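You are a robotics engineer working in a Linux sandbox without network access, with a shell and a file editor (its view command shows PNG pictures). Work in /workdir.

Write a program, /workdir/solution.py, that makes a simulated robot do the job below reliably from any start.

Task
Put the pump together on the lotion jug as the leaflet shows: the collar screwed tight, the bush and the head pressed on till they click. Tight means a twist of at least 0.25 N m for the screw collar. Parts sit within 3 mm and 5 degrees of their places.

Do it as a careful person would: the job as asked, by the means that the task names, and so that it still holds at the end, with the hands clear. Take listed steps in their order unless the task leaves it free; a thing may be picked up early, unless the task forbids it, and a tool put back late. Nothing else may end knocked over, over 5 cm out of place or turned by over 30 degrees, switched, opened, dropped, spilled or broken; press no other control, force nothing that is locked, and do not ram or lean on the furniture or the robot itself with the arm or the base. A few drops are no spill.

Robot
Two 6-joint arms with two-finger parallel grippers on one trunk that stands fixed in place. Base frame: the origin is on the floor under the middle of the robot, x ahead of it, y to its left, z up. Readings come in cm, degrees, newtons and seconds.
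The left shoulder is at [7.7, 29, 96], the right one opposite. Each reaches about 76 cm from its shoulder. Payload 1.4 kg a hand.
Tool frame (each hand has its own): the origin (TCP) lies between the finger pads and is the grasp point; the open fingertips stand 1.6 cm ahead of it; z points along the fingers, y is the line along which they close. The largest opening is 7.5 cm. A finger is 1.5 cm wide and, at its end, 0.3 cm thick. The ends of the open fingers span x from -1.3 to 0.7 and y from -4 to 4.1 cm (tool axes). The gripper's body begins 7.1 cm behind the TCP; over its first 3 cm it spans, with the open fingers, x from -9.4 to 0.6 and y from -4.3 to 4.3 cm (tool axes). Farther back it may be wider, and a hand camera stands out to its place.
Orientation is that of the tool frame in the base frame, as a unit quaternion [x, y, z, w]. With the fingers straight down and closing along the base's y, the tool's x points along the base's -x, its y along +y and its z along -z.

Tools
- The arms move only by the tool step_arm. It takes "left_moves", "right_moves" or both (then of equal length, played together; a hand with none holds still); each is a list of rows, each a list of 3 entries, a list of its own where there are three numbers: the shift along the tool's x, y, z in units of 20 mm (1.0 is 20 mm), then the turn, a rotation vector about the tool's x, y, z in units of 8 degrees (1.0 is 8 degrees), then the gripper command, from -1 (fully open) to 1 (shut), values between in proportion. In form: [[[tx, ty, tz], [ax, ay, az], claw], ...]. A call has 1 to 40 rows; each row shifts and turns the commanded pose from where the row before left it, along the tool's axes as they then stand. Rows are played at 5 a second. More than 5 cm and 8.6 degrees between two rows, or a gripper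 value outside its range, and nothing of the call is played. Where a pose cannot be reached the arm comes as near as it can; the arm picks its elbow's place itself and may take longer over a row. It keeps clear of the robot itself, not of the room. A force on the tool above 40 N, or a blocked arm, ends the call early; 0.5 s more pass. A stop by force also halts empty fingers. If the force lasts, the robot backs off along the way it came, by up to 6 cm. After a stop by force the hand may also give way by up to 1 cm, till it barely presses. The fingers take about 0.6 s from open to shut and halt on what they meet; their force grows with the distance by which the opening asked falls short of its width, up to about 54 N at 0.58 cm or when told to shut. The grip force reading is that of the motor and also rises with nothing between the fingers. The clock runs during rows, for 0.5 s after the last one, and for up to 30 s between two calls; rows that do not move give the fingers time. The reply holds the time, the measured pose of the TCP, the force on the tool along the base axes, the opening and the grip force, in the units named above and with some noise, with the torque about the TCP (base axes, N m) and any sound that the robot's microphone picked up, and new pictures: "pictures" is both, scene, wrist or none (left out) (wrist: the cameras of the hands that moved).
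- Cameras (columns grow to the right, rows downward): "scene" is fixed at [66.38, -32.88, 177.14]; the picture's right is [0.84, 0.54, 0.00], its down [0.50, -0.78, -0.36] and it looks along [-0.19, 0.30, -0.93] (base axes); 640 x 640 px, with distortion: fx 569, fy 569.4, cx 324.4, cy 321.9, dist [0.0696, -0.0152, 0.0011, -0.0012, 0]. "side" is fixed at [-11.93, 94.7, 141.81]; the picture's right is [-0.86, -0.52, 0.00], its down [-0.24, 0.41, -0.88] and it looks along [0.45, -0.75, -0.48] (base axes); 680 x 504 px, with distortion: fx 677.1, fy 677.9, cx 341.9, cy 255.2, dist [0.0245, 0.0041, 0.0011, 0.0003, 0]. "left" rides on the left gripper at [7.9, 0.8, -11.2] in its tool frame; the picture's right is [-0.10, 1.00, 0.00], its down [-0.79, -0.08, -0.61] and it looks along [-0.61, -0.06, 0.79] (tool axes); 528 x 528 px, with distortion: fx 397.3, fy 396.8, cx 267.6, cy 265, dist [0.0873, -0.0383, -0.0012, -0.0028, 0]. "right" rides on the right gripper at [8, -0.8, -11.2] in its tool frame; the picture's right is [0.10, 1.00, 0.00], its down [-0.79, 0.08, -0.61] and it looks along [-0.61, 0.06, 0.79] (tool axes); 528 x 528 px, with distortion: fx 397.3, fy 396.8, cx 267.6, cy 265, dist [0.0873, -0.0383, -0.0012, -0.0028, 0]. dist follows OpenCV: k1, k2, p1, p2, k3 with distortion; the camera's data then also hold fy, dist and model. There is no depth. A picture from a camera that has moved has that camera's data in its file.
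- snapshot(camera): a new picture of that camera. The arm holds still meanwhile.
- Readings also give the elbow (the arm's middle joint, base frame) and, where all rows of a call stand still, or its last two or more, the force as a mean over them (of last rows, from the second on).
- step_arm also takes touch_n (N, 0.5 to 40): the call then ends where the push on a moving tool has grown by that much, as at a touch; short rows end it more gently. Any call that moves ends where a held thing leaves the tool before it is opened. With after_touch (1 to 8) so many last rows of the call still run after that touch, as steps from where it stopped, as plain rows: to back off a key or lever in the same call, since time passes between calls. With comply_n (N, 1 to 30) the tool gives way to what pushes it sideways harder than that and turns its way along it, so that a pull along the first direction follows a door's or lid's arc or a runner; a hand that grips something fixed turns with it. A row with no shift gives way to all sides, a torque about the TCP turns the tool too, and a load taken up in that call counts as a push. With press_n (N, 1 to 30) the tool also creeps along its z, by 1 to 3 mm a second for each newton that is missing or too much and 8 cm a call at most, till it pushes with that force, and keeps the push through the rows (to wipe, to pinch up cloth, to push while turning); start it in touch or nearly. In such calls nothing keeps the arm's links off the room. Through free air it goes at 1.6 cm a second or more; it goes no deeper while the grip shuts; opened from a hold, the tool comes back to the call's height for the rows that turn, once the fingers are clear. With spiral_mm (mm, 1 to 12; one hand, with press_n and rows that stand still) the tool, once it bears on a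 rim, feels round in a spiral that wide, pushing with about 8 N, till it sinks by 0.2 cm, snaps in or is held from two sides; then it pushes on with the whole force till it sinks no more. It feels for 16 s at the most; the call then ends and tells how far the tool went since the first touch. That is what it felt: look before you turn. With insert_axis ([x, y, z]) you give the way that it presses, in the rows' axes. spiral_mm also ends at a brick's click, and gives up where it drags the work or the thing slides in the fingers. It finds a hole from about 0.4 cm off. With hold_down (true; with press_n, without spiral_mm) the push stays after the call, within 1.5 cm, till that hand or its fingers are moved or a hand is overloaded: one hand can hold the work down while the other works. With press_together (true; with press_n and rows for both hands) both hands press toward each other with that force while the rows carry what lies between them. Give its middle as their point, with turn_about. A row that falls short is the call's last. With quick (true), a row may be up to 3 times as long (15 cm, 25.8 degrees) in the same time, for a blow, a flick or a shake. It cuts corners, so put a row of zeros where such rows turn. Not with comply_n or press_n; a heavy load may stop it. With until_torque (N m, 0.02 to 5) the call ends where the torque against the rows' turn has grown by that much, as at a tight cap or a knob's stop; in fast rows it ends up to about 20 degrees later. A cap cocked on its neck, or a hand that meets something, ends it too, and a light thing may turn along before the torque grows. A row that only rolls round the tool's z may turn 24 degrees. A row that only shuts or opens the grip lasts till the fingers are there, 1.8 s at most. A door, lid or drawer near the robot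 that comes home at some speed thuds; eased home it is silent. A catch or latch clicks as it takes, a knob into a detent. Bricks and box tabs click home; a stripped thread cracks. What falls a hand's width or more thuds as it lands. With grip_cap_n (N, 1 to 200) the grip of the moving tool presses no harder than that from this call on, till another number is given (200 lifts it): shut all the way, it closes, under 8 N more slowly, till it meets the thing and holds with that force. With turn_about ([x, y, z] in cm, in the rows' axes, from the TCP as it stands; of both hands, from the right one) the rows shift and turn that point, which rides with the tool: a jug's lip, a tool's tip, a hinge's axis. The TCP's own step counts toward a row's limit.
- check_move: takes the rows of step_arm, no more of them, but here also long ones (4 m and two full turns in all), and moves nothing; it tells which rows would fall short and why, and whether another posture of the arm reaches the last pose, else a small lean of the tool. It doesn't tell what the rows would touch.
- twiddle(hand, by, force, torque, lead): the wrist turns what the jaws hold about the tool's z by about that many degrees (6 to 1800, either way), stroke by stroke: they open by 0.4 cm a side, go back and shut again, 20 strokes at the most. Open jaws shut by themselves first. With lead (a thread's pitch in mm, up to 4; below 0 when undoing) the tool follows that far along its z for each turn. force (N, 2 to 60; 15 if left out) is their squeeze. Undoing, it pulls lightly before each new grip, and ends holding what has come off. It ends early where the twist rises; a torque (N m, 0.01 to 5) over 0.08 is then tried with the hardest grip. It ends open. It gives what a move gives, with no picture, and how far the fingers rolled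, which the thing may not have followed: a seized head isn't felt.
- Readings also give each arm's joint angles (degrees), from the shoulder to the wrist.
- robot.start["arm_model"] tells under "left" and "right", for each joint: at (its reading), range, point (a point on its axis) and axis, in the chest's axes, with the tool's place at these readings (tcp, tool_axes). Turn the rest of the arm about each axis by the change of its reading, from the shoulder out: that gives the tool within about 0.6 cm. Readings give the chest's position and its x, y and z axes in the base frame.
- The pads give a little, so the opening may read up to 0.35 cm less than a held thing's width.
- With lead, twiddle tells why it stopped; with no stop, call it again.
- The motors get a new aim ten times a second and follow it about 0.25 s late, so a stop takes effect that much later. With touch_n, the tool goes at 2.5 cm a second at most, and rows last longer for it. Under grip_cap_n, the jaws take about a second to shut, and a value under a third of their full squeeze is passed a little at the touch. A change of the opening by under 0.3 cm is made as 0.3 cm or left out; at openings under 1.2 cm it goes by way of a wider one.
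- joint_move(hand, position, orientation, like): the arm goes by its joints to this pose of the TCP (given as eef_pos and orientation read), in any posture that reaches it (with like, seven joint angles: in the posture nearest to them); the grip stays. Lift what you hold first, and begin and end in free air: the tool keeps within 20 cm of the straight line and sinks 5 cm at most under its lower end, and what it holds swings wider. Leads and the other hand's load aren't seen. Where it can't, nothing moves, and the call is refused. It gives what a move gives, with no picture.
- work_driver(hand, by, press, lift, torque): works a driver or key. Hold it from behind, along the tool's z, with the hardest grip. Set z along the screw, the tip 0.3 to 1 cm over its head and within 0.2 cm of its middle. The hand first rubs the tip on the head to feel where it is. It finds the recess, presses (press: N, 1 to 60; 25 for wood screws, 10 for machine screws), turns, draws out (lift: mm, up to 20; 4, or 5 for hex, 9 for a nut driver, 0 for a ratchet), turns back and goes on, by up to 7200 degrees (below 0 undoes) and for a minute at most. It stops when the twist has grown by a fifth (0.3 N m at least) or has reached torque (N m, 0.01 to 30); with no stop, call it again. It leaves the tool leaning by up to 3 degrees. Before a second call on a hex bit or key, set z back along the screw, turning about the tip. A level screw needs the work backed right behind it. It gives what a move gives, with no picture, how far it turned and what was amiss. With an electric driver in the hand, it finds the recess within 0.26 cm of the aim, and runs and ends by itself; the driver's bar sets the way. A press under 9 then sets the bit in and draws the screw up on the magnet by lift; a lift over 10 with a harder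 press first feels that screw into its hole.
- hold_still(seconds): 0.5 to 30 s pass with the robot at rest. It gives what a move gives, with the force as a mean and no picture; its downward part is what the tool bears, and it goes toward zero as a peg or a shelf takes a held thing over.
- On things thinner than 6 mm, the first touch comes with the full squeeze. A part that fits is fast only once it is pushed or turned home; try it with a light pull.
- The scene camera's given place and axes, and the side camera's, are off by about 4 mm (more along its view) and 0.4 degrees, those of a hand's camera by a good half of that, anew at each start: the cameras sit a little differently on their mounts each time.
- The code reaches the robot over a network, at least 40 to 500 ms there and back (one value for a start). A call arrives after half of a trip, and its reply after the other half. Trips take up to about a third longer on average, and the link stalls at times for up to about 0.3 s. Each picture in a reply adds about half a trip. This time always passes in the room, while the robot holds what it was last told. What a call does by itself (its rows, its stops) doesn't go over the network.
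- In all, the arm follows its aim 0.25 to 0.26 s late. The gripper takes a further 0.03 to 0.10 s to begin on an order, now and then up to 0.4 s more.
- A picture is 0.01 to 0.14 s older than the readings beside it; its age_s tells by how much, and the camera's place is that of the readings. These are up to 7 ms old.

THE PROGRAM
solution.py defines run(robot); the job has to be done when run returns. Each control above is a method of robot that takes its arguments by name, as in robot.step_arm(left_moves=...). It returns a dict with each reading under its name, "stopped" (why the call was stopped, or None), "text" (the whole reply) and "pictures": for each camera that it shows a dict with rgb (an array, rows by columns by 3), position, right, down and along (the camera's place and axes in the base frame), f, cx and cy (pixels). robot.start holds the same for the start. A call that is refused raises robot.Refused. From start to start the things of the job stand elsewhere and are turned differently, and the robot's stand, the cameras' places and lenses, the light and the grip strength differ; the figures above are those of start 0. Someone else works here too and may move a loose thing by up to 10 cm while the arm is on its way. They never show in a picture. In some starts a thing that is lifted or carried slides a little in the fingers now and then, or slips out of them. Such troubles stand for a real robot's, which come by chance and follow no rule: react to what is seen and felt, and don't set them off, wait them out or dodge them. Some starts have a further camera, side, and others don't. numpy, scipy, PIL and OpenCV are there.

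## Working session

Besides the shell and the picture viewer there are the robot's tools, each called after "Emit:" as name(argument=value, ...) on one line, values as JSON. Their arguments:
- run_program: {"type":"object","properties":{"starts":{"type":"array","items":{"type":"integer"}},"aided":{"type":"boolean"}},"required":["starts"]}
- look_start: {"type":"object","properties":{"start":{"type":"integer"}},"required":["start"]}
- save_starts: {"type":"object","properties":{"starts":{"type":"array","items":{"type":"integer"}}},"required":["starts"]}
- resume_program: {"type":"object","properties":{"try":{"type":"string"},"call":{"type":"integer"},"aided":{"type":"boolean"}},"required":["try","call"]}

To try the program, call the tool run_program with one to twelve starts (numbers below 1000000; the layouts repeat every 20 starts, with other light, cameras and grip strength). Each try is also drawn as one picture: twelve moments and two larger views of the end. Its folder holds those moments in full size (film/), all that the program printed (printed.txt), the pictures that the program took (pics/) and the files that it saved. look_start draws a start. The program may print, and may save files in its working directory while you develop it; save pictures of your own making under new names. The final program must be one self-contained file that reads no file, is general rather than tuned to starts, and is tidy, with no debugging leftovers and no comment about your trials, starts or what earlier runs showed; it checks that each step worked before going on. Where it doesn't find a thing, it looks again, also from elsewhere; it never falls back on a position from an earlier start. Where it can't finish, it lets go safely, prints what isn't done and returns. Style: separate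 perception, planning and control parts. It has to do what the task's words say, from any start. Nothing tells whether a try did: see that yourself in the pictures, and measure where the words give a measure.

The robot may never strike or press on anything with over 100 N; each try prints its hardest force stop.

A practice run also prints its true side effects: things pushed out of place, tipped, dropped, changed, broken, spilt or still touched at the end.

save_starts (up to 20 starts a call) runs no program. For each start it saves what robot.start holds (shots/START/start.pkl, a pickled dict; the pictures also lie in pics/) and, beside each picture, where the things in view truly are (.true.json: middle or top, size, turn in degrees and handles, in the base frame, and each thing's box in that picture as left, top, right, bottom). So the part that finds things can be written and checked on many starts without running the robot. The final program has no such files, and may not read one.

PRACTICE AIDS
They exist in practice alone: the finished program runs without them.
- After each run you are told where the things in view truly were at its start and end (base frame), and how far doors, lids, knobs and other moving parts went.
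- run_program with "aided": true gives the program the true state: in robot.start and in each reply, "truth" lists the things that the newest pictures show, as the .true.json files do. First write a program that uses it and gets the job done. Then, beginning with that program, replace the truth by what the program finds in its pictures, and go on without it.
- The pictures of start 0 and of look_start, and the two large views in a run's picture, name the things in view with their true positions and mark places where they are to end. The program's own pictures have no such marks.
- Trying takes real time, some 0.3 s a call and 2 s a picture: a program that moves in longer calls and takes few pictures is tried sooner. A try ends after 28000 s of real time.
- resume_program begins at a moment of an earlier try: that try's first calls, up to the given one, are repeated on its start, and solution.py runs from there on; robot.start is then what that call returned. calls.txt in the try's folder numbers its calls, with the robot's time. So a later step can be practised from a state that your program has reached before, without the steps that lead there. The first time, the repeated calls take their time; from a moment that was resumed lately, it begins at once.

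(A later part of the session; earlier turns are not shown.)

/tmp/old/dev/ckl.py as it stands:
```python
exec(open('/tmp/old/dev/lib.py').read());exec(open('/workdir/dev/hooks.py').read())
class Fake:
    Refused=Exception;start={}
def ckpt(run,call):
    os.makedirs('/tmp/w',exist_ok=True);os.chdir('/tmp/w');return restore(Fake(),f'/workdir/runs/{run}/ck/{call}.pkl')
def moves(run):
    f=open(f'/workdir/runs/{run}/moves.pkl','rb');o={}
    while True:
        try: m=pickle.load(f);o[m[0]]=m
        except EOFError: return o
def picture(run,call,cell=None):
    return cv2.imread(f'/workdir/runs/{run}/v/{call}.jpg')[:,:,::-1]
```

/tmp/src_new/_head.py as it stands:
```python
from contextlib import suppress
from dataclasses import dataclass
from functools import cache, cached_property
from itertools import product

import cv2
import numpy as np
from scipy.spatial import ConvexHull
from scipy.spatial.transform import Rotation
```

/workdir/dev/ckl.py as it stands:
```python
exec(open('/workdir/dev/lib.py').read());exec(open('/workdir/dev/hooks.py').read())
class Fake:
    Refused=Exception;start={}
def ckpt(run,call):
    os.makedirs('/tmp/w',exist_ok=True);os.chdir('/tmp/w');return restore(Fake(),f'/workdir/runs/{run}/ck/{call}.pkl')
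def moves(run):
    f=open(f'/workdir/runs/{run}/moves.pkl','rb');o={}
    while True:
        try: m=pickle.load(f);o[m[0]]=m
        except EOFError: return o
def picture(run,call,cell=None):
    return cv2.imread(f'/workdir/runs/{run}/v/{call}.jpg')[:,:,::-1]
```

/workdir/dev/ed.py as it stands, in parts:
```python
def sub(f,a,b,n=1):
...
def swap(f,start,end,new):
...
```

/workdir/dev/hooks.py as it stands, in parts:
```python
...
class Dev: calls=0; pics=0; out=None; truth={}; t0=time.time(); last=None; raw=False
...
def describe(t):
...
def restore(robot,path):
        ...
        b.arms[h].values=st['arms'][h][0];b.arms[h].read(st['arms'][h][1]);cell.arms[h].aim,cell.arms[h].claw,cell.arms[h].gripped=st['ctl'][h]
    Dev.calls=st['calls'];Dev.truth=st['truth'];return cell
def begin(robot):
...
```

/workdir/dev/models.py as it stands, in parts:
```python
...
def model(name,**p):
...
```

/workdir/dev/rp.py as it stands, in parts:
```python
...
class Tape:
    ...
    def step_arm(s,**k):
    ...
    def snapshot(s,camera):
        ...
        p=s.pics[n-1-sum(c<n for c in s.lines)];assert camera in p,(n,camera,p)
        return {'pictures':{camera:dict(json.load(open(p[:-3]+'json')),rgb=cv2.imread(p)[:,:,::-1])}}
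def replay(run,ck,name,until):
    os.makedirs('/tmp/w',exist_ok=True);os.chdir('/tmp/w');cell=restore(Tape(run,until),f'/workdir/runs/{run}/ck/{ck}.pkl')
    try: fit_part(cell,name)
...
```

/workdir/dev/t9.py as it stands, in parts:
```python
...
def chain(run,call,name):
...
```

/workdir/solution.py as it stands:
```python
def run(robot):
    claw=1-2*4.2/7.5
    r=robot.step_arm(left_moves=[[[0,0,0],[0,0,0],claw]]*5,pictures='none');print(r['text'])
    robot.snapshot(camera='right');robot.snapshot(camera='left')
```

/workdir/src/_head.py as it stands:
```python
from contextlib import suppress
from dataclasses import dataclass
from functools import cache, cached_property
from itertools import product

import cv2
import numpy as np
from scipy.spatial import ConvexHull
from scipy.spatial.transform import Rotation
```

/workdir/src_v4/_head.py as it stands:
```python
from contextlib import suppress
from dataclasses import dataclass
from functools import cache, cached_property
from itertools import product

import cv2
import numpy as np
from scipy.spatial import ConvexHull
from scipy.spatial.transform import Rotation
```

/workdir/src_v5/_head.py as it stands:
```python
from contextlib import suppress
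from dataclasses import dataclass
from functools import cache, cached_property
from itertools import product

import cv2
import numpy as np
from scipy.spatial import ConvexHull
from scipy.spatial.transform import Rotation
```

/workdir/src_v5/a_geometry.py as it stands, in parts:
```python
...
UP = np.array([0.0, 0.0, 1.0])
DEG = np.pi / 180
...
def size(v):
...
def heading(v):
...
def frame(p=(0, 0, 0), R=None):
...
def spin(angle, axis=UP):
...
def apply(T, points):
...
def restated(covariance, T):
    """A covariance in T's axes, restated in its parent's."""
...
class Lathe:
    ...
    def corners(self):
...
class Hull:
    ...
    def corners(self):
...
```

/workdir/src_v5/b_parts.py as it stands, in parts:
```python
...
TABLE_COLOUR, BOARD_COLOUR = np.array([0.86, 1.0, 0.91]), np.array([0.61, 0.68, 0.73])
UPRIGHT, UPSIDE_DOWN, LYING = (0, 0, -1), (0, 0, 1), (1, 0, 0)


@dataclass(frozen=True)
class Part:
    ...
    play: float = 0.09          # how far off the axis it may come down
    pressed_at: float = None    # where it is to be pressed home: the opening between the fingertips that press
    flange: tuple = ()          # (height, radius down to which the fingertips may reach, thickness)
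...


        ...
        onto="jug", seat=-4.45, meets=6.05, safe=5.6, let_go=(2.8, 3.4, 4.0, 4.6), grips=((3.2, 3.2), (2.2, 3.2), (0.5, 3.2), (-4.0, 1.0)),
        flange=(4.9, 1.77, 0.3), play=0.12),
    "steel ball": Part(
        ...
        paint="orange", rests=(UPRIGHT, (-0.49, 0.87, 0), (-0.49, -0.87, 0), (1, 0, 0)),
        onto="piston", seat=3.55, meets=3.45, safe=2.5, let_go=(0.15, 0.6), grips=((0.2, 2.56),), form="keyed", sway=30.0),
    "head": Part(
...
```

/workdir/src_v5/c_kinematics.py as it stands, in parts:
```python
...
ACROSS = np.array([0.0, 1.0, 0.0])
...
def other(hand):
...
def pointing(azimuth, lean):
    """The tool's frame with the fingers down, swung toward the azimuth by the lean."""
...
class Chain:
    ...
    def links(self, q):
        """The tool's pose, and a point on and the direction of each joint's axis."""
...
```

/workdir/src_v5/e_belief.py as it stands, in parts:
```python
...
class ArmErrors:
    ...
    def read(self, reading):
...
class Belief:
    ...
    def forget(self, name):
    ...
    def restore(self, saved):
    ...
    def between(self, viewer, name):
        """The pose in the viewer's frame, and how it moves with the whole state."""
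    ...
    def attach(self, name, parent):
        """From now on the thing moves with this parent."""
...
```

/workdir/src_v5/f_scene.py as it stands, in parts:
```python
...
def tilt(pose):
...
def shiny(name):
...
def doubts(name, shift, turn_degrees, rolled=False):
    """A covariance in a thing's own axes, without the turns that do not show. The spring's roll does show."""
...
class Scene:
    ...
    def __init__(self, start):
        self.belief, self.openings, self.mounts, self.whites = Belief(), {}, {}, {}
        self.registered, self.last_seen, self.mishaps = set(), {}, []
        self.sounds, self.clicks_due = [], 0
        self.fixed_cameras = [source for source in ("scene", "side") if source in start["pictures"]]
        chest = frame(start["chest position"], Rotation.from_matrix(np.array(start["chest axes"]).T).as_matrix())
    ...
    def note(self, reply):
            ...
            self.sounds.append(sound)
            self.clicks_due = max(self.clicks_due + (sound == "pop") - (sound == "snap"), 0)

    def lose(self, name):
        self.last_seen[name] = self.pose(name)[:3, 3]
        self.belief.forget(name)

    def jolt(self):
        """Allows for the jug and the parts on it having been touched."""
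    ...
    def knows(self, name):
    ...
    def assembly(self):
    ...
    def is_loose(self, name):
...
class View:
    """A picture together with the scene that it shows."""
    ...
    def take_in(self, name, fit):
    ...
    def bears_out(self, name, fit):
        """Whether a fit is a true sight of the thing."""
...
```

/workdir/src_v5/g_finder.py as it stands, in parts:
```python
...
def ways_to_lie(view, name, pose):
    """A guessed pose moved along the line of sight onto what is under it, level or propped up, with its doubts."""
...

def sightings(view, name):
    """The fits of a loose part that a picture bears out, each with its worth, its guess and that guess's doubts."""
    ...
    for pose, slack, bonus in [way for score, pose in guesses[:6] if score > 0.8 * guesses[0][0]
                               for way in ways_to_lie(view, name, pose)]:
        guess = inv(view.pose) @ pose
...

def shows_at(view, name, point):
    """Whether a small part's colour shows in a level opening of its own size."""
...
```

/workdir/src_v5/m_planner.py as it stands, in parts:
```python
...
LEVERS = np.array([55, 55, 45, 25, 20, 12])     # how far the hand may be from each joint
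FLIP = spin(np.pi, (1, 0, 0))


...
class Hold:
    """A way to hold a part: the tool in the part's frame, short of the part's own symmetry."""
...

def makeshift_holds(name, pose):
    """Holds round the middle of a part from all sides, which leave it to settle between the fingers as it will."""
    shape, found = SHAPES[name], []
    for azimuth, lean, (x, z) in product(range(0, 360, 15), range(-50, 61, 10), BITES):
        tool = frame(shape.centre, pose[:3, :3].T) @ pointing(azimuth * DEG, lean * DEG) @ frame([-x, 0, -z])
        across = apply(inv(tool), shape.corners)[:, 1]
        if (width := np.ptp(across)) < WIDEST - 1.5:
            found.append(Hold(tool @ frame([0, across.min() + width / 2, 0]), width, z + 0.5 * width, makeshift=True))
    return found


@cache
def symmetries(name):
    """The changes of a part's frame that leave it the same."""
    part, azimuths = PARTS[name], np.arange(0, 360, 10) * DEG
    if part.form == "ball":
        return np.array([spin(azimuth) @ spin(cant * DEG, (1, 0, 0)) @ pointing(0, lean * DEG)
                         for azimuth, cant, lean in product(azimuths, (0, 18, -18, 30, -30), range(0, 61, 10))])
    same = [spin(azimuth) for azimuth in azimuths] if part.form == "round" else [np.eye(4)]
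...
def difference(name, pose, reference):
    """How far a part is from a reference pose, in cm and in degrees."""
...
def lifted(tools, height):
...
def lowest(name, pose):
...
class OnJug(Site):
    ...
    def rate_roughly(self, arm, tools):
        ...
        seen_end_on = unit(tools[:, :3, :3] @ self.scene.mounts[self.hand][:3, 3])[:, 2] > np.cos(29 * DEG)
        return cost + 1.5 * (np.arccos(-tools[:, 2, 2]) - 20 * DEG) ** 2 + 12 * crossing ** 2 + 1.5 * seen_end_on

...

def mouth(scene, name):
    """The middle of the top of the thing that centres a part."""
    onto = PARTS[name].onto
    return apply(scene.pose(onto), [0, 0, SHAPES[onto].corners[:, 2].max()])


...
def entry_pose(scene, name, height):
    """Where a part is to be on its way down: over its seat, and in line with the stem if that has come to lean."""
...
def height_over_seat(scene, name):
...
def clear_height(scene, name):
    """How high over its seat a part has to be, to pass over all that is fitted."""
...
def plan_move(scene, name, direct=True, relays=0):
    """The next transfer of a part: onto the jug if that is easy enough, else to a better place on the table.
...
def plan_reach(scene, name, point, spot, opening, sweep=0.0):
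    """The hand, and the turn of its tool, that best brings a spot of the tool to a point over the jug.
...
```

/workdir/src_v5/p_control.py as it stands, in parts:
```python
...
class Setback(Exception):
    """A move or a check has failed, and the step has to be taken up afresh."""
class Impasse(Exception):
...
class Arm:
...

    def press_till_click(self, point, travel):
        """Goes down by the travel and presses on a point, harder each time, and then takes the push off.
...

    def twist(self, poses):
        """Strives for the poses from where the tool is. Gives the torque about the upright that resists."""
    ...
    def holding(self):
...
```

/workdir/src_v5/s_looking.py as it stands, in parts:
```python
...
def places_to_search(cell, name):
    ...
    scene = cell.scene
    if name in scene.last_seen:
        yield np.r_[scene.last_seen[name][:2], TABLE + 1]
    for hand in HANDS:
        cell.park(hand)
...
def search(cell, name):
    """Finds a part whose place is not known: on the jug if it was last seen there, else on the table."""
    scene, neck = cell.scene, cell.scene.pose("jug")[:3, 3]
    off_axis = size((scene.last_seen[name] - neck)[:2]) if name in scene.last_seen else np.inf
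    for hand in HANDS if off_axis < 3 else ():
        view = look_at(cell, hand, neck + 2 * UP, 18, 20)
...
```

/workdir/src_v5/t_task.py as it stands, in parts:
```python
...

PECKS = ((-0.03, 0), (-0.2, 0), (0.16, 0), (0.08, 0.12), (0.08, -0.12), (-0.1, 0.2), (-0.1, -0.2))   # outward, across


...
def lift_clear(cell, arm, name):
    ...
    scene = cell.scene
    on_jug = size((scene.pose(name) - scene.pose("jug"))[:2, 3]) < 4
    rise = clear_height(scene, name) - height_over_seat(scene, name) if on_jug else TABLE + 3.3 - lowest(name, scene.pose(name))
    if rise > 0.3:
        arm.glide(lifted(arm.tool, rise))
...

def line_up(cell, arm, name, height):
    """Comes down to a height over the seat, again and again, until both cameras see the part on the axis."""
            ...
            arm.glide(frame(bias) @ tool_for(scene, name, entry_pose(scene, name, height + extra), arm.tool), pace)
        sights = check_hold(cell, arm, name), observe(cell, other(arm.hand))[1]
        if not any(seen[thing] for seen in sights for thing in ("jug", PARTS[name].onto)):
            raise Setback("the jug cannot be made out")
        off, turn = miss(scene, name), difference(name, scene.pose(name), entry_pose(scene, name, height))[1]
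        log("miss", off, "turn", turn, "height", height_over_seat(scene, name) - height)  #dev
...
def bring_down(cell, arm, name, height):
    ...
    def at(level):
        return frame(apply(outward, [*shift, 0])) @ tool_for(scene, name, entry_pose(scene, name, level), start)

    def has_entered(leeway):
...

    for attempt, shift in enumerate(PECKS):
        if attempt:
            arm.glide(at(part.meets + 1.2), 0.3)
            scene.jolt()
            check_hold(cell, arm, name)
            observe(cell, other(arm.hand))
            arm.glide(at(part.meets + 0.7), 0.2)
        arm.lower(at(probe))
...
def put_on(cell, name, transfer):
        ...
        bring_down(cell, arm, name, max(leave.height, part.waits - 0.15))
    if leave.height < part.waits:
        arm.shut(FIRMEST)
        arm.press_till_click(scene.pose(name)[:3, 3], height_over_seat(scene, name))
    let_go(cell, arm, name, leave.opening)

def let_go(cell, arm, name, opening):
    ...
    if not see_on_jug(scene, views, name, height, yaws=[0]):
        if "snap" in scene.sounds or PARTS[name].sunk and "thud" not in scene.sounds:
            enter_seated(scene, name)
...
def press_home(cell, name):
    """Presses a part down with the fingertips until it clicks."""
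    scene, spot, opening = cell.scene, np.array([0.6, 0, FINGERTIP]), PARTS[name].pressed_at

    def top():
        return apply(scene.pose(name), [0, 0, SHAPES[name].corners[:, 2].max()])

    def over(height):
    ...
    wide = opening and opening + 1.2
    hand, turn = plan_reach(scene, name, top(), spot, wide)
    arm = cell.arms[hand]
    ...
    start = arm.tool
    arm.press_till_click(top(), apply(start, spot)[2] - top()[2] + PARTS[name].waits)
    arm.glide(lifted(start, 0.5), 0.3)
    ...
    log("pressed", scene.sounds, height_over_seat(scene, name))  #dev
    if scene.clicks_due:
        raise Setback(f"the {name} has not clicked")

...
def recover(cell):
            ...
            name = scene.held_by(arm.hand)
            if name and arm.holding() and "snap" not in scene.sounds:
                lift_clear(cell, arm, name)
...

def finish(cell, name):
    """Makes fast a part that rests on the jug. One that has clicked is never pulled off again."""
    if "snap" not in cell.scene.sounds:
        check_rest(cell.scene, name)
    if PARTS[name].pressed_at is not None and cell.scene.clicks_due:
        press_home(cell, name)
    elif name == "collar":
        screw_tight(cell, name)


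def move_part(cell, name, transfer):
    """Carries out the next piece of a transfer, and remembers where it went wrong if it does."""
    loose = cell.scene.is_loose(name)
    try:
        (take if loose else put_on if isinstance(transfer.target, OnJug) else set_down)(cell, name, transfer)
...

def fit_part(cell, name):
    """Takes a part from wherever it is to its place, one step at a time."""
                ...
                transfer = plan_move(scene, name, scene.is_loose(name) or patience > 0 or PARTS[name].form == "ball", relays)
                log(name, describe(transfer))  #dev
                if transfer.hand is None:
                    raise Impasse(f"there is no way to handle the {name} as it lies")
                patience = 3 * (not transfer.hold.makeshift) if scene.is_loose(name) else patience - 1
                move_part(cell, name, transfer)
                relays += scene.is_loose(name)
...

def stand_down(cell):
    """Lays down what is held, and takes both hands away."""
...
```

```bash
cd /workdir; cat > /tmp/e1.py <<'E'
exec(open('/workdir/dev/ed.py').read())
# latches
sub('f_scene','''        self.sounds, self.clicks_due = [], 0
''','''        self.sounds, self.latched = [], set()
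''')
sub('f_scene','''            self.clicks_due = max(self.clicks_due + (sound == "pop") - (sound == "snap"), 0)

    def lose(self, name):
        self.last_seen[name] = self.pose(name)[:3, 3]
        self.belief.forget(name)
''','''            if sound == "snap":
                self.latched.add("head" if self.off_axis("head") < 4 else "bush")
            elif sound == "pop":        # the bush has the weaker catch
                self.latched.discard("bush")

    def lose(self, name):
        self.lost[name] = self.pose(name)
        self.belief.forget(name)

    def last_pose(self, name):
        return self.pose(name) if self.knows(name) else self.lost.get(name)

    def off_axis(self, name):
        """How far from the jug's axis a part is, or was last seen."""
        pose = self.last_pose(name)
        return np.inf if pose is None else size((pose - self.pose("jug"))[:2, 3])
''')
sub('f_scene','self.registered, self.last_seen, self.mishaps','self.registered, self.lost, self.mishaps')
sub('s_looking','''    if name in scene.last_seen:
        yield np.r_[scene.last_seen[name][:2], TABLE + 1]
''','''    if name in scene.lost:
        yield np.r_[scene.lost[name][:2, 3], TABLE + 1]
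''')
sub('s_looking','''    scene, neck = cell.scene, cell.scene.pose("jug")[:3, 3]
    off_axis = size((scene.last_seen[name] - neck)[:2]) if name in scene.last_seen else np.inf
''','''    scene, neck, off_axis = cell.scene, cell.scene.pose("jug")[:3, 3], cell.scene.off_axis(name)
''')
swap('p_control','    def press_till_click','    def twist','''    def press_till_click(self, name, point, travel, most):
        """Goes down by the travel and presses on a point, harder each time up to a force, and then takes the push off.

        Each joint is aimed as far past its place as the push bends it, so that the push is straight down.
        """
        reply = self.trace(self.line(lifted(self.tool, -travel), 0.2))
        home, (_, points, axes) = self.aim, self.model.chain.links(self.model.q)
        give = np.sum(np.cross(point - points, -UP) * axes, 1) / 100 / self.STIFFNESS
        for force in range(6, most, 4):
            if name in self.scene.latched or reply["stopped"] or reply[self.hand + "_force"][2] > most:
                break
            reply = self.play(self.rows_to(home + force * give) + self.still(2))
        self.play(self.rows_to(home) + self.still(2))

''')
sub('t_task','''PECKS = ((-0.03, 0), (-0.2, 0), (0.16, 0), (0.08, 0.12), (0.08, -0.12), (-0.1, 0.2), (-0.1, -0.2))   # outward, across
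''','''PECKS = ((0, 0), (0.15, 0), (-0.15, 0), (0.07, 0.13), (0.07, -0.13), (-0.08, 0.2), (-0.08, -0.2))   # along, across
PUSH_HELD, PUSH_FREE = 20, 36       # N. A part that is held is pressed less hard, since it may wrench the stem.
''')
sub('t_task','''    on_jug = size((scene.pose(name) - scene.pose("jug"))[:2, 3]) < 4
    rise = clear_height(scene, name) - height_over_seat(scene, name) if on_jug else TABLE + 3.3 - lowest(name, scene.pose(name))
''','''    if scene.off_axis(name) < 4:
        rise = clear_height(scene, name) - height_over_seat(scene, name)
    else:
        rise = TABLE + 3.3 - lowest(name, scene.pose(name))
''')
sub('t_task','''        return frame(apply(outward, [*shift, 0])) @ tool_for(scene, name, entry_pose(scene, name, level), start)
''','''        shift = apply(outward, [part.aim + np.sign(part.aim) * along, across, 0])
        return frame(shift) @ tool_for(scene, name, entry_pose(scene, name, level), start)
''')
sub('t_task','for attempt, shift in enumerate(PECKS):','for attempt, (along, across) in enumerate(PECKS):')
sub('t_task','''    if leave.height < part.waits:
        arm.shut(FIRMEST)
        arm.press_till_click(scene.pose(name)[:3, 3], height_over_seat(scene, name))
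''','''    if leave.height < part.waits and "bush" in scene.latched:
        arm.shut(FIRMEST)
        arm.press_till_click(name, scene.pose(name)[:3, 3], height_over_seat(scene, name), PUSH_HELD)
''')
sub('t_task','if "snap" in scene.sounds or PARTS[name].sunk','if name in scene.latched or PARTS[name].sunk')
sub('t_task','''    """Presses a part down with the fingertips until it clicks."""
    scene, spot, opening = cell.scene, np.array([0.6, 0, FINGERTIP]), PARTS[name].pressed_at

    def top():
        return apply(scene.pose(name), [0, 0, SHAPES[name].corners[:, 2].max()])
''','''    """Presses a part down with the fingertips until it clicks. The bush is pressed through the clip, if that is on."""
    scene, spot, opening = cell.scene, np.array([0.6, 0, FINGERTIP]), PARTS[name].pressed_at
    upper = "clip" if name == "bush" and "clip" in scene.assembly() else name

    def top():
        return top_of(scene, upper)
''')
sub('t_task','plan_reach(scene, name, top(), spot, wide)','plan_reach(scene, upper, top(), spot, wide)')
sub('t_task','arm.press_till_click(top(), apply(start, spot)[2] - top()[2] + PARTS[name].waits)','arm.press_till_click(name, top(), apply(start, spot)[2] - top()[2] + PARTS[name].waits, PUSH_FREE)')
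sub('t_task','''    if scene.clicks_due:
        raise Setback(f"the {name} has not''','''    if name not in scene.latched:
        raise Setback(f"the {name} has not''')
sub('t_task','if name and arm.holding() and "snap" not in scene.sounds:','if name and arm.holding() and name not in scene.latched:')
swap('t_task','def finish(','def move_part','''def finish(cell, name):
    """Makes fast a part that rests on the jug. One that has clicked is never pulled off again."""
    if name not in cell.scene.latched:
        check_rest(cell.scene, name)
        if PARTS[name].pressed_at is not None:
            press_home(cell, name)
        elif name == "collar":
            screw_tight(cell, name)


''')
sub('t_task','''    loose = cell.scene.is_loose(name)
    try:''','''    log(name, describe(transfer))  #dev
    if transfer.hand is None:
        raise Impasse(f"there is no way to handle the {name} as it lies")
    loose = cell.scene.is_loose(name)
    try:''')
swap('t_task','def fit_part(','def stand_down','''def bush_has_popped(scene):
    return "bush" in scene.assembly() and "bush" not in scene.latched


def mend_catch(cell, name):
    """Takes a step toward pressing the bush home again. The hands have to be empty for it, and the head off."""
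    scene = cell.scene
    if "head" in scene.latched:
        raise Impasse("the bush has popped out of its catch under the head")
    if scene.belief.parents[name] in HANDS:
        move_part(cell, name, plan_move(scene, name, direct=False))
    elif name == "head" and scene.off_axis(name) < 4:
        scene.belief.attach(name, None)
        move_part(cell, name, plan_move(scene, name))
    else:
        press_home(cell, "bush")


def fit_part(cell, name):
    """Takes a part from wherever it is to its place, one step at a time."""
    scene, patience, relays = cell.scene, 3, 0
    scene.mishaps.clear()
    for _ in range(30):
        try:
            if not scene.knows(name):
                search(cell, name)
            elif name != "bush" and bush_has_popped(scene):
                mend_catch(cell, name)
            elif name in scene.assembly():
                finish(cell, name)
                if not bush_has_popped(scene):
                    return
            else:
                loose = scene.is_loose(name)
                transfer = plan_move(scene, name, loose or patience > 0 or PARTS[name].form == "ball", relays)
                patience = 3 * bool(transfer.hand and not transfer.hold.makeshift) if loose else patience - 1
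                move_part(cell, name, transfer)
                relays += scene.is_loose(name)
        except Setback as setback:
            print(f"{name}: {setback}")
            log("SETBACK", name, setback)  #dev
            recover(cell)
    raise Impasse(f"the {name} would not go into place")


''')
sub('m_planner','''def mouth(scene, name):
    """The middle of the top of the thing that centres a part."""
    onto = PARTS[name].onto
    return apply(scene.pose(onto), [0, 0, SHAPES[onto].corners[:, 2].max()])
''','''def top_of(scene, name):
    return apply(scene.pose(name), [0, 0, SHAPES[name].corners[:, 2].max()])


def mouth(scene, name):
    """The middle of the top of the thing that centres a part."""
    return top_of(scene, PARTS[name].onto)
''')
# aims
sub('b_parts','''    pressed_at: float = None''','''    aim: float = -0.03          # how far outward it is aimed: an arm that meets something gives way outward
    pressed_at: float = None''')
sub('b_parts','flange=(4.9, 1.77, 0.3), play=0.12)','flange=(4.9, 1.77, 0.3), play=0.12, aim=-0.13)')
sub('b_parts','form="keyed", sway=30.0)','form="keyed", sway=30.0, aim=0.03)')
# makeshift holds settle
swap('m_planner','def makeshift_holds','@cache\ndef symmetries','''def makeshift_holds(name, pose):
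    """Holds round the middle of a part from all sides. It turns between the fingers until it gets no narrower."""
    shape, found, azimuths = SHAPES[name], [], np.arange(0, 360, 15) * DEG
    reaches = apply(frame(R=pose[:3, :3]) @ frame(-shape.centre), shape.corners)[:, :2] @ [-np.sin(azimuths), np.cos(azimuths)]
    widths = np.ptp(reaches, axis=0)
    for k, azimuth in enumerate(azimuths):
        settled = k
        while (narrower := min((settled, settled - 1, settled + 1), key=lambda i: widths[i % len(widths)])) != settled:
            settled = narrower
        cost = 0.5 * widths[k] + 2.5 * (widths[settled % len(widths)] - widths.min())
        for lean, (x, z) in product(range(-50, 61, 10), BITES) if widths[k] < WIDEST - 1.5 else ():
            spot = [-x, reaches[:, k].min() + widths[k] / 2, -z]
            tool = frame(shape.centre, pose[:3, :3].T) @ pointing(azimuth, lean * DEG) @ frame(spot)
            found.append(Hold(tool, widths[k], cost + z, makeshift=True))
    return found


''')
sub('m_planner','+ 1.5 * seen_end_on','+ (4.0 if shiny(self.name) else 1.5) * seen_end_on')
E
cat dev/ed.py; python /tmp/e1.py; grep -n "def pointing" -A6 src/a_geometry.py; grep -n "clicks_due\|last_seen\|\"snap\"" src/*
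```

```text
def sub(f,a,b,n=1):
    p='/workdir/src/'+f;s=open(p).read()
    assert s.count(a)>=1,(f,a)
    assert n==0 or s.count(a)==n,(f,a,s.count(a))
    open(p,'w').write(s.replace(a,b))
def swap(f,start,end,new):
    "replaces from the text start up to (not including) the text end"
    p='/workdir/src/'+f;s=open(p).read()
    assert s.count(start)==1,(f,start,s.count(start))
    i=s.index(start);j=s.index(end,i+len(start)) if end else len(s)
    open(p,'w').write(s[:i]+new+s[j:])
src/f_scene.py:47:        self.registered, self.last_seen, self.mishaps = set(), {}, []
src/f_scene.py:48:        self.sounds, self.clicks_due = [], 0
src/f_scene.py:69:            self.clicks_due = max(self.clicks_due + (sound == "pop") - (sound == "snap"), 0)
src/f_scene.py:72:        self.last_seen[name] = self.pose(name)[:3, 3]
src/p_control.py:131:            if not self.scene.clicks_due or self.play(self.rows_to(home + force * give) + self.still(2))["stopped"]:
src/s_looking.py:78:    if name in scene.last_seen:
src/s_looking.py:79:        yield np.r_[scene.last_seen[name][:2], TABLE + 1]
src/s_looking.py:104:    off_axis = size((scene.last_seen[name] - neck)[:2]) if name in scene.last_seen else np.inf
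src/t_task.py:180:        if "snap" in scene.sounds or PARTS[name].sunk and "thud" not in scene.sounds:
src/t_task.py:228:    if scene.clicks_due:
src/t_task.py:294:            if name and arm.holding() and "snap" not in scene.sounds:
src/t_task.py:307:    if "snap" not in cell.scene.sounds:
src/t_task.py:309:    if PARTS[name].pressed_at is not None and cell.scene.clicks_due:
src/t_task.py:330:    scene.clicks_due += PARTS[name].pressed_at is not NoneTraceback (most recent call last):
  File "/tmp/e1.py", line 3, in <module>
    sub('f_scene','''        self.sounds, self.clicks_due = [], 0
    ~~~^^^^^^^^^^^^^^^^^^^^^^^^^^^^^^^^^^^^^^^^^^^^^^^^^^^^^^^^^^
    ''','''        self.sounds, self.latched = [], set()
    ^^^^^^^^^^^^^^^^^^^^^^^^^^^^^^^^^^^^^^^^^^^^^^^^^^^^
    ''')
    ^^^^
  File "<string>", line 2, in sub
FileNotFoundError: [Errno 2] No such file or directory: '/workdir/src/f_scene'
```

```bash
cd /workdir; sed -i "s#p='/workdir/src/'+f;#p='/workdir/src/'+f.replace('.py','')+'.py';#" dev/ed.py; python /tmp/e1.py; grep -n "def pointing" -A6 src/*; grep -n "clicks_due\|last_seen\|\"snap\"" src/*; sed -n 1,110p src/a_geometry.py
```

```text
src/c_kinematics.py:27:def pointing(azimuth, lean):
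src/c_kinematics.py-28-    """The tool's frame with the fingers down, swung toward the azimuth by the lean."""
src/c_kinematics.py-29-    return spin(azimuth) @ spin(-lean, ACROSS) @ np.diag([-1.0, 1, -1, 1])
src/c_kinematics.py-30-
src/c_kinematics.py-31-
src/c_kinematics.py-32-class Chain:
src/c_kinematics.py-33-    """An arm's kinematics as its motors know them: a yaw, three pitches, a sway and a roll."""
src/f_scene.py:69:            if sound == "snap":
# ======================================================================================
# Geometry: frames and solids (lengths in cm, angles in radians unless named otherwise)
# ======================================================================================

UP = np.array([0.0, 0.0, 1.0])
DEG = np.pi / 180


def unit(v):
    v = np.asarray(v, float)
    return v / np.maximum(np.linalg.norm(v, axis=-1, keepdims=True), 1e-12)


def size(v):
    return float(np.linalg.norm(v))


def skew(v):
    return np.array([[0, -v[2], v[1]], [v[2], 0, -v[0]], [-v[1], v[0], 0.0]])


def rot(vector):
    return cv2.Rodrigues(np.asarray(vector, float))[0]


def rot_vector(R):
    return Rotation.from_matrix(R[:3, :3]).as_rotvec()


def rot_between(a, b):
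    """The smallest rotation that takes direction a to direction b."""
    a, b = unit(a), unit(b)
    axis = np.cross(a, b)
    if np.linalg.norm(axis) < 1e-9:
        axis = np.cross(a, [0.6, 0.8, 0.01])
    return rot(unit(axis) * angle_between(a, b))


def angle_between(a, b):
    return float(np.arccos(np.clip(unit(a) @ unit(b), -1, 1)))


def wrap(angle):
    return (angle + np.pi) % (2 * np.pi) - np.pi


def heading(v):
    return float(np.arctan2(v[1], v[0]))


def turn_onto(axis, a, b):
    """The angle about an axis that brings a nearest to b."""
    flat = np.sum(a * b, -1) - np.sum(a * axis, -1) * np.sum(b * axis, -1)
    return np.arctan2(np.sum(np.cross(a, b) * axis, -1), flat)


def turns(axis, angles):
    """A stack of rotations about one axis."""
    cross, angles = skew(axis), np.asarray(angles)[..., None, None]
    return np.eye(3) + np.sin(angles) * cross + (1 - np.cos(angles)) * (cross @ cross)


def frame(p=(0, 0, 0), R=None):
    T = np.eye(4)
    T[:3, 3] = p
    if R is not None:
        T[:3, :3] = R
    return T


def spin(angle, axis=UP):
    return frame(R=rot(np.asarray(axis) * angle))


def inv(T):
    return frame(-T[:3, :3].T @ T[:3, 3], T[:3, :3].T)


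def apply(T, points):
    return np.asarray(points) @ T[:3, :3].T + T[:3, 3]


def nudge(T, step):
    """T shifted by step[:3] and turned by step[3:] about its own origin, in its parent's axes."""
    return frame(T[:3, 3] + step[:3], rot(step[3:]) @ T[:3, :3])


def gap(A, B):
    """The step that nudges A onto B."""
    return np.r_[B[:3, 3] - A[:3, 3], rot_vector(B[:3, :3] @ A[:3, :3].T)]


def carry(origin, point):
    """The matrix that turns a step about one origin into the same step about another point."""
    matrix = np.eye(6)
    matrix[:3, 3:] = -skew(np.subtract(point, origin))
    return matrix


def both(T):
    """The matrix that takes a step from T's axes to its parent's."""
    matrix = np.zeros((6, 6))
    matrix[:3, :3] = matrix[3:, 3:] = T[:3, :3]
    return matrix


def spread(shift, turn_degrees):
    """A covariance of steps, from standard deviations for all axes or for each."""
    return np.diag(np.r_[np.broadcast_to(shift, 3), np.broadcast_to(turn_degrees, 3) * DEG] ** 2)
```

```bash
cd /workdir; cat > /tmp/e2.py <<'E'
exec(open('/workdir/dev/ed.py').read())
sub('g_finder','''def sightings(view, name):''','''def as_before(scene, name, pose):
    """The clip looks the same upside down. Where it has fallen over, it is taken to have turned as little as can be."""
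    before = scene.last_pose(name)
    turned = name == "clip" and before is not None and tilt(pose) > 45 * DEG and pose[:3, 2] @ before[:3, 2] < 0
    return pose @ FLIP if turned else pose


def sightings(view, name):''')
sub('g_finder','for way in ways_to_lie(view, name, pose)]:','for way in ways_to_lie(view, name, as_before(view.scene, name, pose))]:')
sub('g_finder','''def shows_at(''','''def find_in_hand(view, name):
    """Searches the picture of a hand's camera for the part that it holds, which may have swung round between the pads."""
    belief, slack, pivot = view.belief, doubts(name, 0.4, (8, 8, 5), rolled=True), np.array([0, 0, 0.6])
    hand, found = belief.between(view.camera, view.source)[0], []
    for angle in np.arange(-100, 101, 20) * DEG:
        held = frame(pivot) @ spin(angle, ACROSS) @ frame(-pivot) @ belief.poses[name]
        fit = view.fit(name, hand @ held, restated(slack, hand @ held))
        log("  in hand", angle / DEG, fit.support, fit.count, fit.surprise)  #dev
        if fit.support > 0.52 and fit.count > 100 and view.bears_out(name, fit):
            found.append((fit, held))
    if found:
        fit, held = max(found, key=lambda each: each[0].support)
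        belief.put(name, held, slack, view.source)
        view.take_in(name, fit)
    return bool(found)


def shows_at(''')
sub('m_planner','FLIP = spin(np.pi, (1, 0, 0))\n','')
sub('b_parts','''UPRIGHT, UPSIDE_DOWN, LYING = (0, 0, -1), (0, 0, 1), (1, 0, 0)
''','''UPRIGHT, UPSIDE_DOWN, LYING = (0, 0, -1), (0, 0, 1), (1, 0, 0)
FLIP = spin(np.pi, (1, 0, 0))
''')
E
python /tmp/e2.py; sed -n 1,30p src/c_kinematics.py; cat dev/lib.py | head -20; grep -a "CHECKPOINT.*spring" runs/034_start272/log.txt
```

```text
# ======================================================================================
# Geometry: the arms
# ======================================================================================

HANDS = ("left", "right")
JOINTS = [0, 1, 3, 4, 5, 6]
ACROSS = np.array([0.0, 1.0, 0.0])
TIGHTEST_ELBOW = 156 * DEG      # beyond this the wrist comes too near the shoulder
FARTHEST_ACROSS = 71 * DEG      # beyond this the arm comes too near the trunk
CAMERA_PLACE = np.array([8.0, 0.0, -11.2, 1.0])
SHOULDER_GAP = 10.0             # how far the hand's camera has to keep from the upright through the shoulder
ROOM_PER_CM = 4.5 * DEG         # what spare reach is worth, against a joint's spare travel


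def other(hand):
    return HANDS[hand == "left"]


def tool_pose(reply, hand):
    return frame(reply[hand + "_eef_pos"], Rotation.from_quat(reply[hand + "_orientation"]).as_matrix())


def joint_angles(reply, hand):
    return np.array(reply[hand + "_joint angles"], float)[JOINTS] * DEG


def pointing(azimuth, lean):
    """The tool's frame with the fingers down, swung toward the azimuth by the lean."""
    return spin(azimuth) @ spin(-lean, ACROSS) @ np.diag([-1.0, 1, -1, 1])

import glob,pickle,json,sys,time,os
sys.path.insert(0,'/workdir/dev')
from viz import *
for _f in ['/workdir/src/_head.py']+sorted(glob.glob('/workdir/src/[a-z]_*.py')):
    exec(compile(open(_f).read(),_f,'exec'))
np.set_printoptions(precision=2,suppress=True,linewidth=200)

def load_start(s): return pickle.load(open(f'/workdir/shots/{s}/start.pkl','rb'))
def truth(s):
    T={}
    for c in ['scene','left','right','side']:
        f=f'/workdir/shots/{s}/pics/000_{c}.true.json'
        if not os.path.exists(f): continue
        for t in json.load(open(f))['things']:
            n=t['name']
            if n=='parts board': n='left board' if t['size'][2]>3 else 'right board'
            T[n]=t
    return T
[134] CHECKPOINT before take spring 134 real 299 cpu 44
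[146] CHECKPOINT before put_on spring 146 real 312 cpu 46
[151] CHECKPOINT before search spring 151 real 315 cpu 46
[153] CHECKPOINT before take spring 153 real 321 cpu 49
[162] CHECKPOINT before search spring 162 real 332 cpu 51
[165] CHECKPOINT before take spring 165 real 339 cpu 54
[177] CHECKPOINT before put_on spring 177 real 352 cpu 56
[217] CHECKPOINT before put_on spring 217 real 420 cpu 61
[236] CHECKPOINT before put_on spring 236 real 445 cpu 64
[265] CHECKPOINT before set_down spring 265 real 488 cpu 71
[274] CHECKPOINT before take spring 274 real 500 cpu 72
[279] CHECKPOINT before take spring 279 real 505 cpu 74
[290] CHECKPOINT before put_on spring 290 real 517 cpu 76
[305] CHECKPOINT spring 305 real 540 cpu 79
```

```bash
cd /workdir; cat > dev/t21.py <<'E'
exec(open('/workdir/dev/rp.py').read())
run=sys.argv[1];ck=int(sys.argv[2]);name=sys.argv[3].replace('_',' ');hand=sys.argv[4]
for call in map(int,sys.argv[5:]):
    tape=Tape(run,9999);cell=restore(tape,f'/workdir/runs/{run}/ck/{ck}.pkl')
    last=max(c for c in tape.lines if c<call);Dev.calls=last-1;cell.scene.note(tape.step_arm())
    Dev.calls=call-1;view=View(cell.scene,hand,tape.snapshot(hand)['pictures'][hand])
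    log=lambda *a:print(*['%.2f'%x if isinstance(x,float) else x for x in a[1:]],end=' | ')
    before=cell.scene.belief.poses[name];t=time.time();r=find_in_hand(view,name)
    print('\n',call,r,difference(name,cell.scene.belief.poses[name],before),'%.1fs'%(time.time()-t))
E
OMP_NUM_THREADS=1 python dev/t21.py 034_start272 177 spring right 185 189 199 214 229 245
```

```text
-100.00 0.26 320 2.60 | -80.00 0.22 320 3.22 | -60.00 0.24 320 2.18 | -40.00 0.40 320 13.16 | -20.00 0.60 320 7.50 | 0.00 0.60 320 1.18 | 20.00 0.57 320 9.97 | 40.00 0.48 320 21.27 | 60.00 0.24 320 5.62 | 80.00 0.21 320 5.65 | 100.00 0.24 320 5.05 | 
 185 True (0.35271427005638795, 4.407402037982725) 0.6s
-100.00 0.32 320 4.82 | -80.00 0.23 320 2.83 | -60.00 0.31 320 1.06 | -40.00 0.45 320 4.77 | -20.00 0.46 320 1.68 | 0.00 0.54 320 0.44 | 20.00 0.53 320 5.56 | 40.00 0.37 320 10.72 | 60.00 0.34 320 3.70 | 80.00 0.25 320 10.42 | 100.00 0.27 320 1.98 | 
 189 True (0.23639578091588428, 0.8067013111292145) 0.6s
-100.00 0.30 320 1.99 | -80.00 0.29 320 3.08 | -60.00 0.49 320 6.82 | -40.00 0.47 320 0.43 | -20.00 0.53 320 4.92 | 0.00 0.53 320 1.68 | 20.00 0.50 320 6.67 | 40.00 0.37 320 8.36 | 60.00 0.27 320 4.89 | 80.00 0.26 320 1.53 | 100.00 0.33 320 2.42 | 
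 199 True (0.5260010269220421, 3.4644160707055542) 0.6s
-100.00 0.42 320 2.08 | -80.00 0.41 320 7.64 | -60.00 0.40 320 3.20 | -40.00 0.33 320 0.40 | -20.00 0.31 320 4.60 | 0.00 0.33 320 3.51 | 20.00 0.25 320 1.42 | 40.00 0.25 320 6.94 | 60.00 0.37 320 12.30 | 80.00 0.29 320 3.29 | 100.00 0.42 320 11.71 | 
 214 False (0.0, 0.0) 0.6s
-100.00 0.44 320 1.69 | -80.00 0.45 320 1.36 | -60.00 0.37 320 2.25 | -40.00 0.29 320 0.98 | -20.00 0.33 320 8.64 | 0.00 0.42 320 2.61 | 20.00 0.38 320 9.78 | 40.00 0.24 320 3.66 | 60.00 0.29 320 11.30 | 80.00 0.34 320 9.48 | 100.00 0.36 320 6.02 | 
 229 False (0.0, 0.0) 0.6s
-100.00 0.47 320 4.04 | -80.00 0.52 320 1.25 | -60.00 0.40 320 5.84 | -40.00 0.32 320 5.12 | -20.00 0.36 320 3.16 | 0.00 0.39 320 3.68 | 20.00 0.30 320 6.75 | 40.00 0.27 320 1.94 | 60.00 0.33 320 11.18 | 80.00 0.35 320 13.77 | 100.00 0.36 320 11.93 | 
 245 True (1.5779284617756055, 79.5549674298512) 0.7s
```

```bash
cd /workdir; cat > /tmp/e3.py <<'E'
exec(open('/workdir/dev/ed.py').read())
swap('g_finder','def find_in_hand(','def shows_at(','')
E
python /tmp/e3.py; cat > dev/unseen.py <<'E'
import glob,re,sys,os,collections
tot=collections.Counter();bad=collections.defaultdict(list)
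for r in sorted(sum([glob.glob('/workdir/runs/%s_*'%a) for a in sys.argv[1:]],[])):
    L=open(r+'/log.txt',errors='replace').read().split('\n');name=None
    for i,l in enumerate(L):
        if m:=re.search(r'before put_on (.*?) \d',l): name=m[1]
        if re.search(r'\] miss',l):
            ok=[bool(re.search(r'(?<![a-z] )'+name+r' \d|(?:left|right|,) '+name+r' \d',x)) for x in L[i-2:i]]
            tot[name]+=1;tot[name,'holder']+=ok[0];tot[name,'other']+=ok[1]
            if not any(ok): bad[name].append(os.path.basename(r)[9:]+':'+l[1:l.index(']')])
for n in [k for k in tot if isinstance(k,str)]: print(n,tot[n],tot[n,'holder'],tot[n,'other'],bad[n])
E
python dev/unseen.py 030 031 034
```

```text
gasket 54 54 50 []
barrel 97 96 93 []
steel ball 41 41 25 []
spring 84 78 45 ['272:226', '272:230', '272:246', '272:254', '272:258', '272:262']
piston 73 73 73 []
bush 111 111 110 []
collar 54 54 54 []
blue ball 61 61 8 []
clip 79 79 77 []
head 73 73 60 []
```

```bash
cd /workdir; cat > /tmp/e4.py <<'E'
exec(open('/workdir/dev/ed.py').read())
sub('t_task','''def line_up(cell''','''def look_from_both(cell, arm, name):
    """Sees with both hands' cameras how a held part stands over the jug."""
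    sights = check_hold(cell, arm, name), observe(cell, other(arm.hand))[1]
    for things in (("jug", PARTS[name].onto), (name,)):
        if not any(seen[thing] for seen in sights for thing in things):
            raise Setback(f"the {things[0]} cannot be made out")


def line_up(cell''')
sub('t_task','''        sights = check_hold(cell, arm, name), observe(cell, other(arm.hand))[1]
        if not any(seen[thing] for seen in sights for thing in ("jug", PARTS[name].onto)):
            raise Setback("the jug cannot be made out")
        off,''','''        look_from_both(cell, arm, name)
        off,''')
sub('t_task','''            scene.jolt()
            check_hold(cell, arm, name)
            observe(cell, other(arm.hand))
''','''            scene.jolt()
            look_from_both(cell, arm, name)
''')
h=open('/workdir/dev/hooks.py').read()
h=h.replace("    Dev.calls=st['calls'];Dev.truth","    if 'latched' not in st['scene']: cell.scene.latched={'bush'}&set(cell.scene.assembly()) if 'pop' not in cell.scene.sounds else set()\n    Dev.calls=st['calls'];Dev.truth")
open('/workdir/dev/hooks.py','w').write(h)
E
python /tmp/e4.py; python build.py dev "ck='034_start279:456:head,034_start271:400:clip:clip'"; cat > dev/t22.py <<'E'
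exec(open('/workdir/dev/ckl.py').read())
for run,ck,name in (('034_start271',400,'clip'),('034_start271',418,'clip'),('034_start271',437,'clip'),('031_start251',443,'clip'),('034_start272',165,'spring'),('034_start272',134,'spring'),('034_start268',0,'head')):
    if not ck:
        ck=int(re.findall(r'CHECKPOINT clip (\d+)',open(f'/workdir/runs/{run}/log.txt').read())[0])
    cell=ckpt(run,ck);cell.scene.mishaps.clear();t0=time.time();t=plan_move(cell.scene,name);print(run,ck,describe(t),t.hold.makeshift,'%.0fs'%(time.time()-t0))
E
sed -i '1a import re' dev/t22.py; OMP_NUM_THREADS=1 python dev/t22.py
```

```text
2918 lines
034_start271 400 OnTable r 7.1 0/40>-28/40 h0.0 w3.7 True 6s
034_start271 418 OnTable r 19.8 -30/40>83/40 h0.0 w3.9 True 3s
034_start271 437 OnTable r 15.4 -30/50>80/50 h0.0 w3.3 True 2s
031_start251 443 OnTable r 7.2 0/40>-27/40 h0.0 w3.7 True 5s
034_start272 165 OnTable r 4.5 63/47>90/40 h0.0 w2.5 False 1s
034_start272 134 OnTable l 4.0 -21/50>80/40 h0.0 w2.5 False 1s
034_start268 424 OnTable r 11.5 -24/43>-39/43 h0.0 w3.8 False 4s
```

```bash
cd /workdir; cat > /tmp/e5.py <<'E'
exec(open('/workdir/dev/ed.py').read())
swap('m_planner','def makeshift_holds','@cache\ndef symmetries','''def makeshift_holds(name, pose):
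    """Holds round the middle of a part from all sides. The wider a hold, the more the part has to turn in settling."""
    shape, found = SHAPES[name], []
    for azimuth, lean, (x, z) in product(range(0, 360, 15), range(-50, 61, 10), BITES):
        tool = frame(shape.centre, pose[:3, :3].T) @ pointing(azimuth * DEG, lean * DEG) @ frame([-x, 0, -z])
        across = apply(inv(tool), shape.corners)[:, 1]
        if (width := np.ptp(across)) < WIDEST - 1.5:
            found.append((tool @ frame([0, across.min() + width / 2, 0]), width, z))
    narrowest = min(width for _, width, _ in found)
    return [Hold(tool, width, 1.0 + z + 3 * min(width - narrowest, 1.5), makeshift=True) for tool, width, z in found]


''')
E
python /tmp/e5.py; sed -i "s/('034_start272',165,'spring'),('034_start272',134,'spring'),//" dev/t22.py; cat >> dev/t22.py <<'E'
cell=ckpt('034_start271',400);p=cell.scene.pose('clip');print(p)
print([(round(heading(np.cross((p@h.tool)[:3,1],UP))/DEG),round(h.width,1)) for h in makeshift_holds('clip',p)[::48]])
E
OMP_NUM_THREADS=1 python dev/t22.py; grep -a "head On" runs/034_start268/log.txt
```

```text
034_start271 400 OnTable r 8.2 0/40>-28/40 h0.0 w3.7 True 6s
034_start271 418 OnTable r 23.0 -15/40>98/40 h0.0 w3.8 True 3s
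034_start271 437 OnTable r 18.3 15/50>65/50 h0.0 w3.8 True 2s
031_start251 443 OnTable r 8.7 0/40>-27/40 h0.0 w3.7 True 5s
034_start268 424 OnTable r 11.5 -24/43>-39/43 h0.0 w3.8 False 4s
[[  0.02   0.9    0.43  66.58]
 [ -0.97  -0.09   0.23 -35.66]
 [  0.25  -0.42   0.87  75.53]
 [  0.     0.     0.     1.  ]]
[(0, np.float64(3.7)), (15, np.float64(3.6)), (30, np.float64(3.4)), (45, np.float64(3.3)), (60, np.float64(3.0)), (75, np.float64(3.1)), (90, np.float64(3.2)), (105, np.float64(3.2)), (120, np.float64(3.3)), (135, np.float64(3.7)), (150, np.float64(3.9)), (165, np.float64(3.8)), (-180, np.float64(3.7)), (-165, np.float64(3.6)), (-150, np.float64(3.4)), (-135, np.float64(3.3)), (-120, np.float64(3.0)), (-105, np.float64(3.1)), (-90, np.float64(3.2)), (-75, np.float64(3.2)), (-60, np.float64(3.3)), (-45, np.float64(3.7)), (-30, np.float64(3.9)), (-15, np.float64(3.8))]
[424] head OnTable r 11.5 -24/43>-39/43 h0.0 w3.8
[435] head OnTable r 9.9 ->-38/45 h0.0 w3.8
[443] head OnTable r 8.3 -40/19>34/60 h0.3 w3.8
[454] head OnTable r 7.2 ->37/59 h0.6 w3.7
[462] head OnJug r 1.0 -41/41>43/40 h0.0 w3.8
[472] head OnJug r 0.2 ->41/39 h0.0 w3.8
```

```bash
cd /workdir; python build.py dev "ck='034_start279:456:head'"
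```

```text
2913 lines
```

Emit:
resume_program(try="034_start279", call=456)

```text
start 279: the program ran to its end; ended at 1398 s after 234 calls; force stops 0; side effects: none; picture: runs/038_start279/film.png
truly, at the start (base frame, cm): neck gasket middle [44.4, 7.6, 75.7], turned -99.0 degrees; pump barrel middle [60.7, 5.0, 76.5], turned -43.0 degrees; steel ball middle [65.7, 24.8, 74.7], turned 11.0 degrees; pump spring middle [49.3, 12.7, 77.0], turned -65.0 degrees; pump piston middle [44.3, 19.8, 78.3], turned 106.0 degrees; blue ball middle [41.7, -49.2, 75.4], turned 26.0 degrees; lock clip middle [49.3, -46.1, 75.8], turned -100.0 degrees; guide bush middle [63.5, -28.7, 75.7], turned -14.0 degrees; screw collar middle [45.7, -31.4, 75.9], turned 84.0 degrees; pump head middle [60.1, -50.7, 76.2], turned -127.0 degrees; parts board middle [51.8, -41.0, 75.0], turned -89.0 degrees
truly, at the end (base frame, cm): pump barrel middle [52.5, -12.9, 82.1], turned 1.0 degrees; pump spring middle [52.5, -13.0, 83.4], turned -99.0 degrees; pump piston middle [40.4, -33.2, 76.3], turned 80.0 degrees; lock clip middle [41.4, -33.9, 75.9], turned -103.0 degrees; guide bush middle [39.6, -33.1, 76.4], turned -83.0 degrees; screw collar middle [52.5, -13.0, 86.3], turned -87.0 degrees; pump head middle [43.7, -33.3, 78.4], turned -100.0 degrees; parts board middle [51.8, -40.7, 75.0], turned -89.0 degrees; lotion jug middle [52.5, -13.0, 80.9], turned -93.0 degrees
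head: the head cannot be made out
```

```bash
cd /workdir; grep -av "  look" runs/038_start279/log.txt | cut -c1-150 | head -50; tail -3 runs/038_start279/log.txt | cut -c1-200; dev/rr.sh 038_start279 462 472 right | cut -c1-170
```

```text
[456] head OnJug r 0.4 13/29>13/30 h0.0 w3.8
[456] CHECKPOINT before take head 456 real 464 cpu 2
[466] grasp error [-0.1  -0.08 -0.05 -0.2  -0.05 -0.02]
[467] opening 3.65 3.76
[469] head OnTable r 2.2 ->-9/30 h0.0 w3.8
[469] CHECKPOINT before set_down head 469 real 481 cpu 5
[470] SOUND snap
[474] STOPPED stopped in row 9 (right hand): the force on the tool changed by as much as was asked; the commanded pose now lies on the row's line, as 
[477] head OnJug r 0.5 -9/25>12/30 h0.0 w3.8
[477] CHECKPOINT before take head 477 real 503 cpu 7
[482] SETBACK head the head cannot be made out
[484] CHECKPOINT before search head 484 real 511 cpu 11
[687] GIVE UP the head is nowhere to be seen
[690] END ['head'] real 765 cpu 90 sim 1398.20
[687]   look right left board 1.00/0/28, leaflet 0.95/5/105, jug? 0.46/14/108, jug? 0.43/4/105
[687] GIVE UP the head is nowhere to be seen
[690] END ['head'] real 765 cpu 90 sim 1398.20
[462] {'right_moves': 9, } [52.01, -13.57, 94.87] F [0.7, 0.7, 0.5] T [-0.01, 0.05, -0.04] w 5.22 0.0  
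[464] {'right_moves': 11, } [52.42, -13.44, 93.25] F [-5.2, -1.8, -1.9] T [-0.05, 0.03, 0.01] w 5.22 0.1  
[466] {'right_moves': 4, } [52.76, -13.24, 93.38] F [-2.6, -1.4, -1.6] T [-0.04, 0.0, -0.02] w 5.22 0.2  
[467] {'right_moves': 6, , 'grip_cap_n': 30.0} [52.83, -13.19, 93.42] F [2.2, 0.7, 2.3] T [-0.03, 0.07, 0.02] w 3.65 29.2  
[468] {'right_moves': 7, } [52.94, -13.17, 95.77] F [-2.4, -0.4, -1.7] T [-0.02, -0.04, 0.01] w 3.65 29.0  
[470] {'right_moves': 20, } [49.2, -34.88, 81.23] F [-0.3, 0.2, 9.8] T [-0.03, 0.07, 0.0] w 3.65 28.3 heard: snap 
[472] {'right_moves': 20, } [44.15, -33.84, 76.17] F [-1.7, -0.7, 3.6] T [-0.02, 0.05, 0.02] w 3.65 28.2  
```

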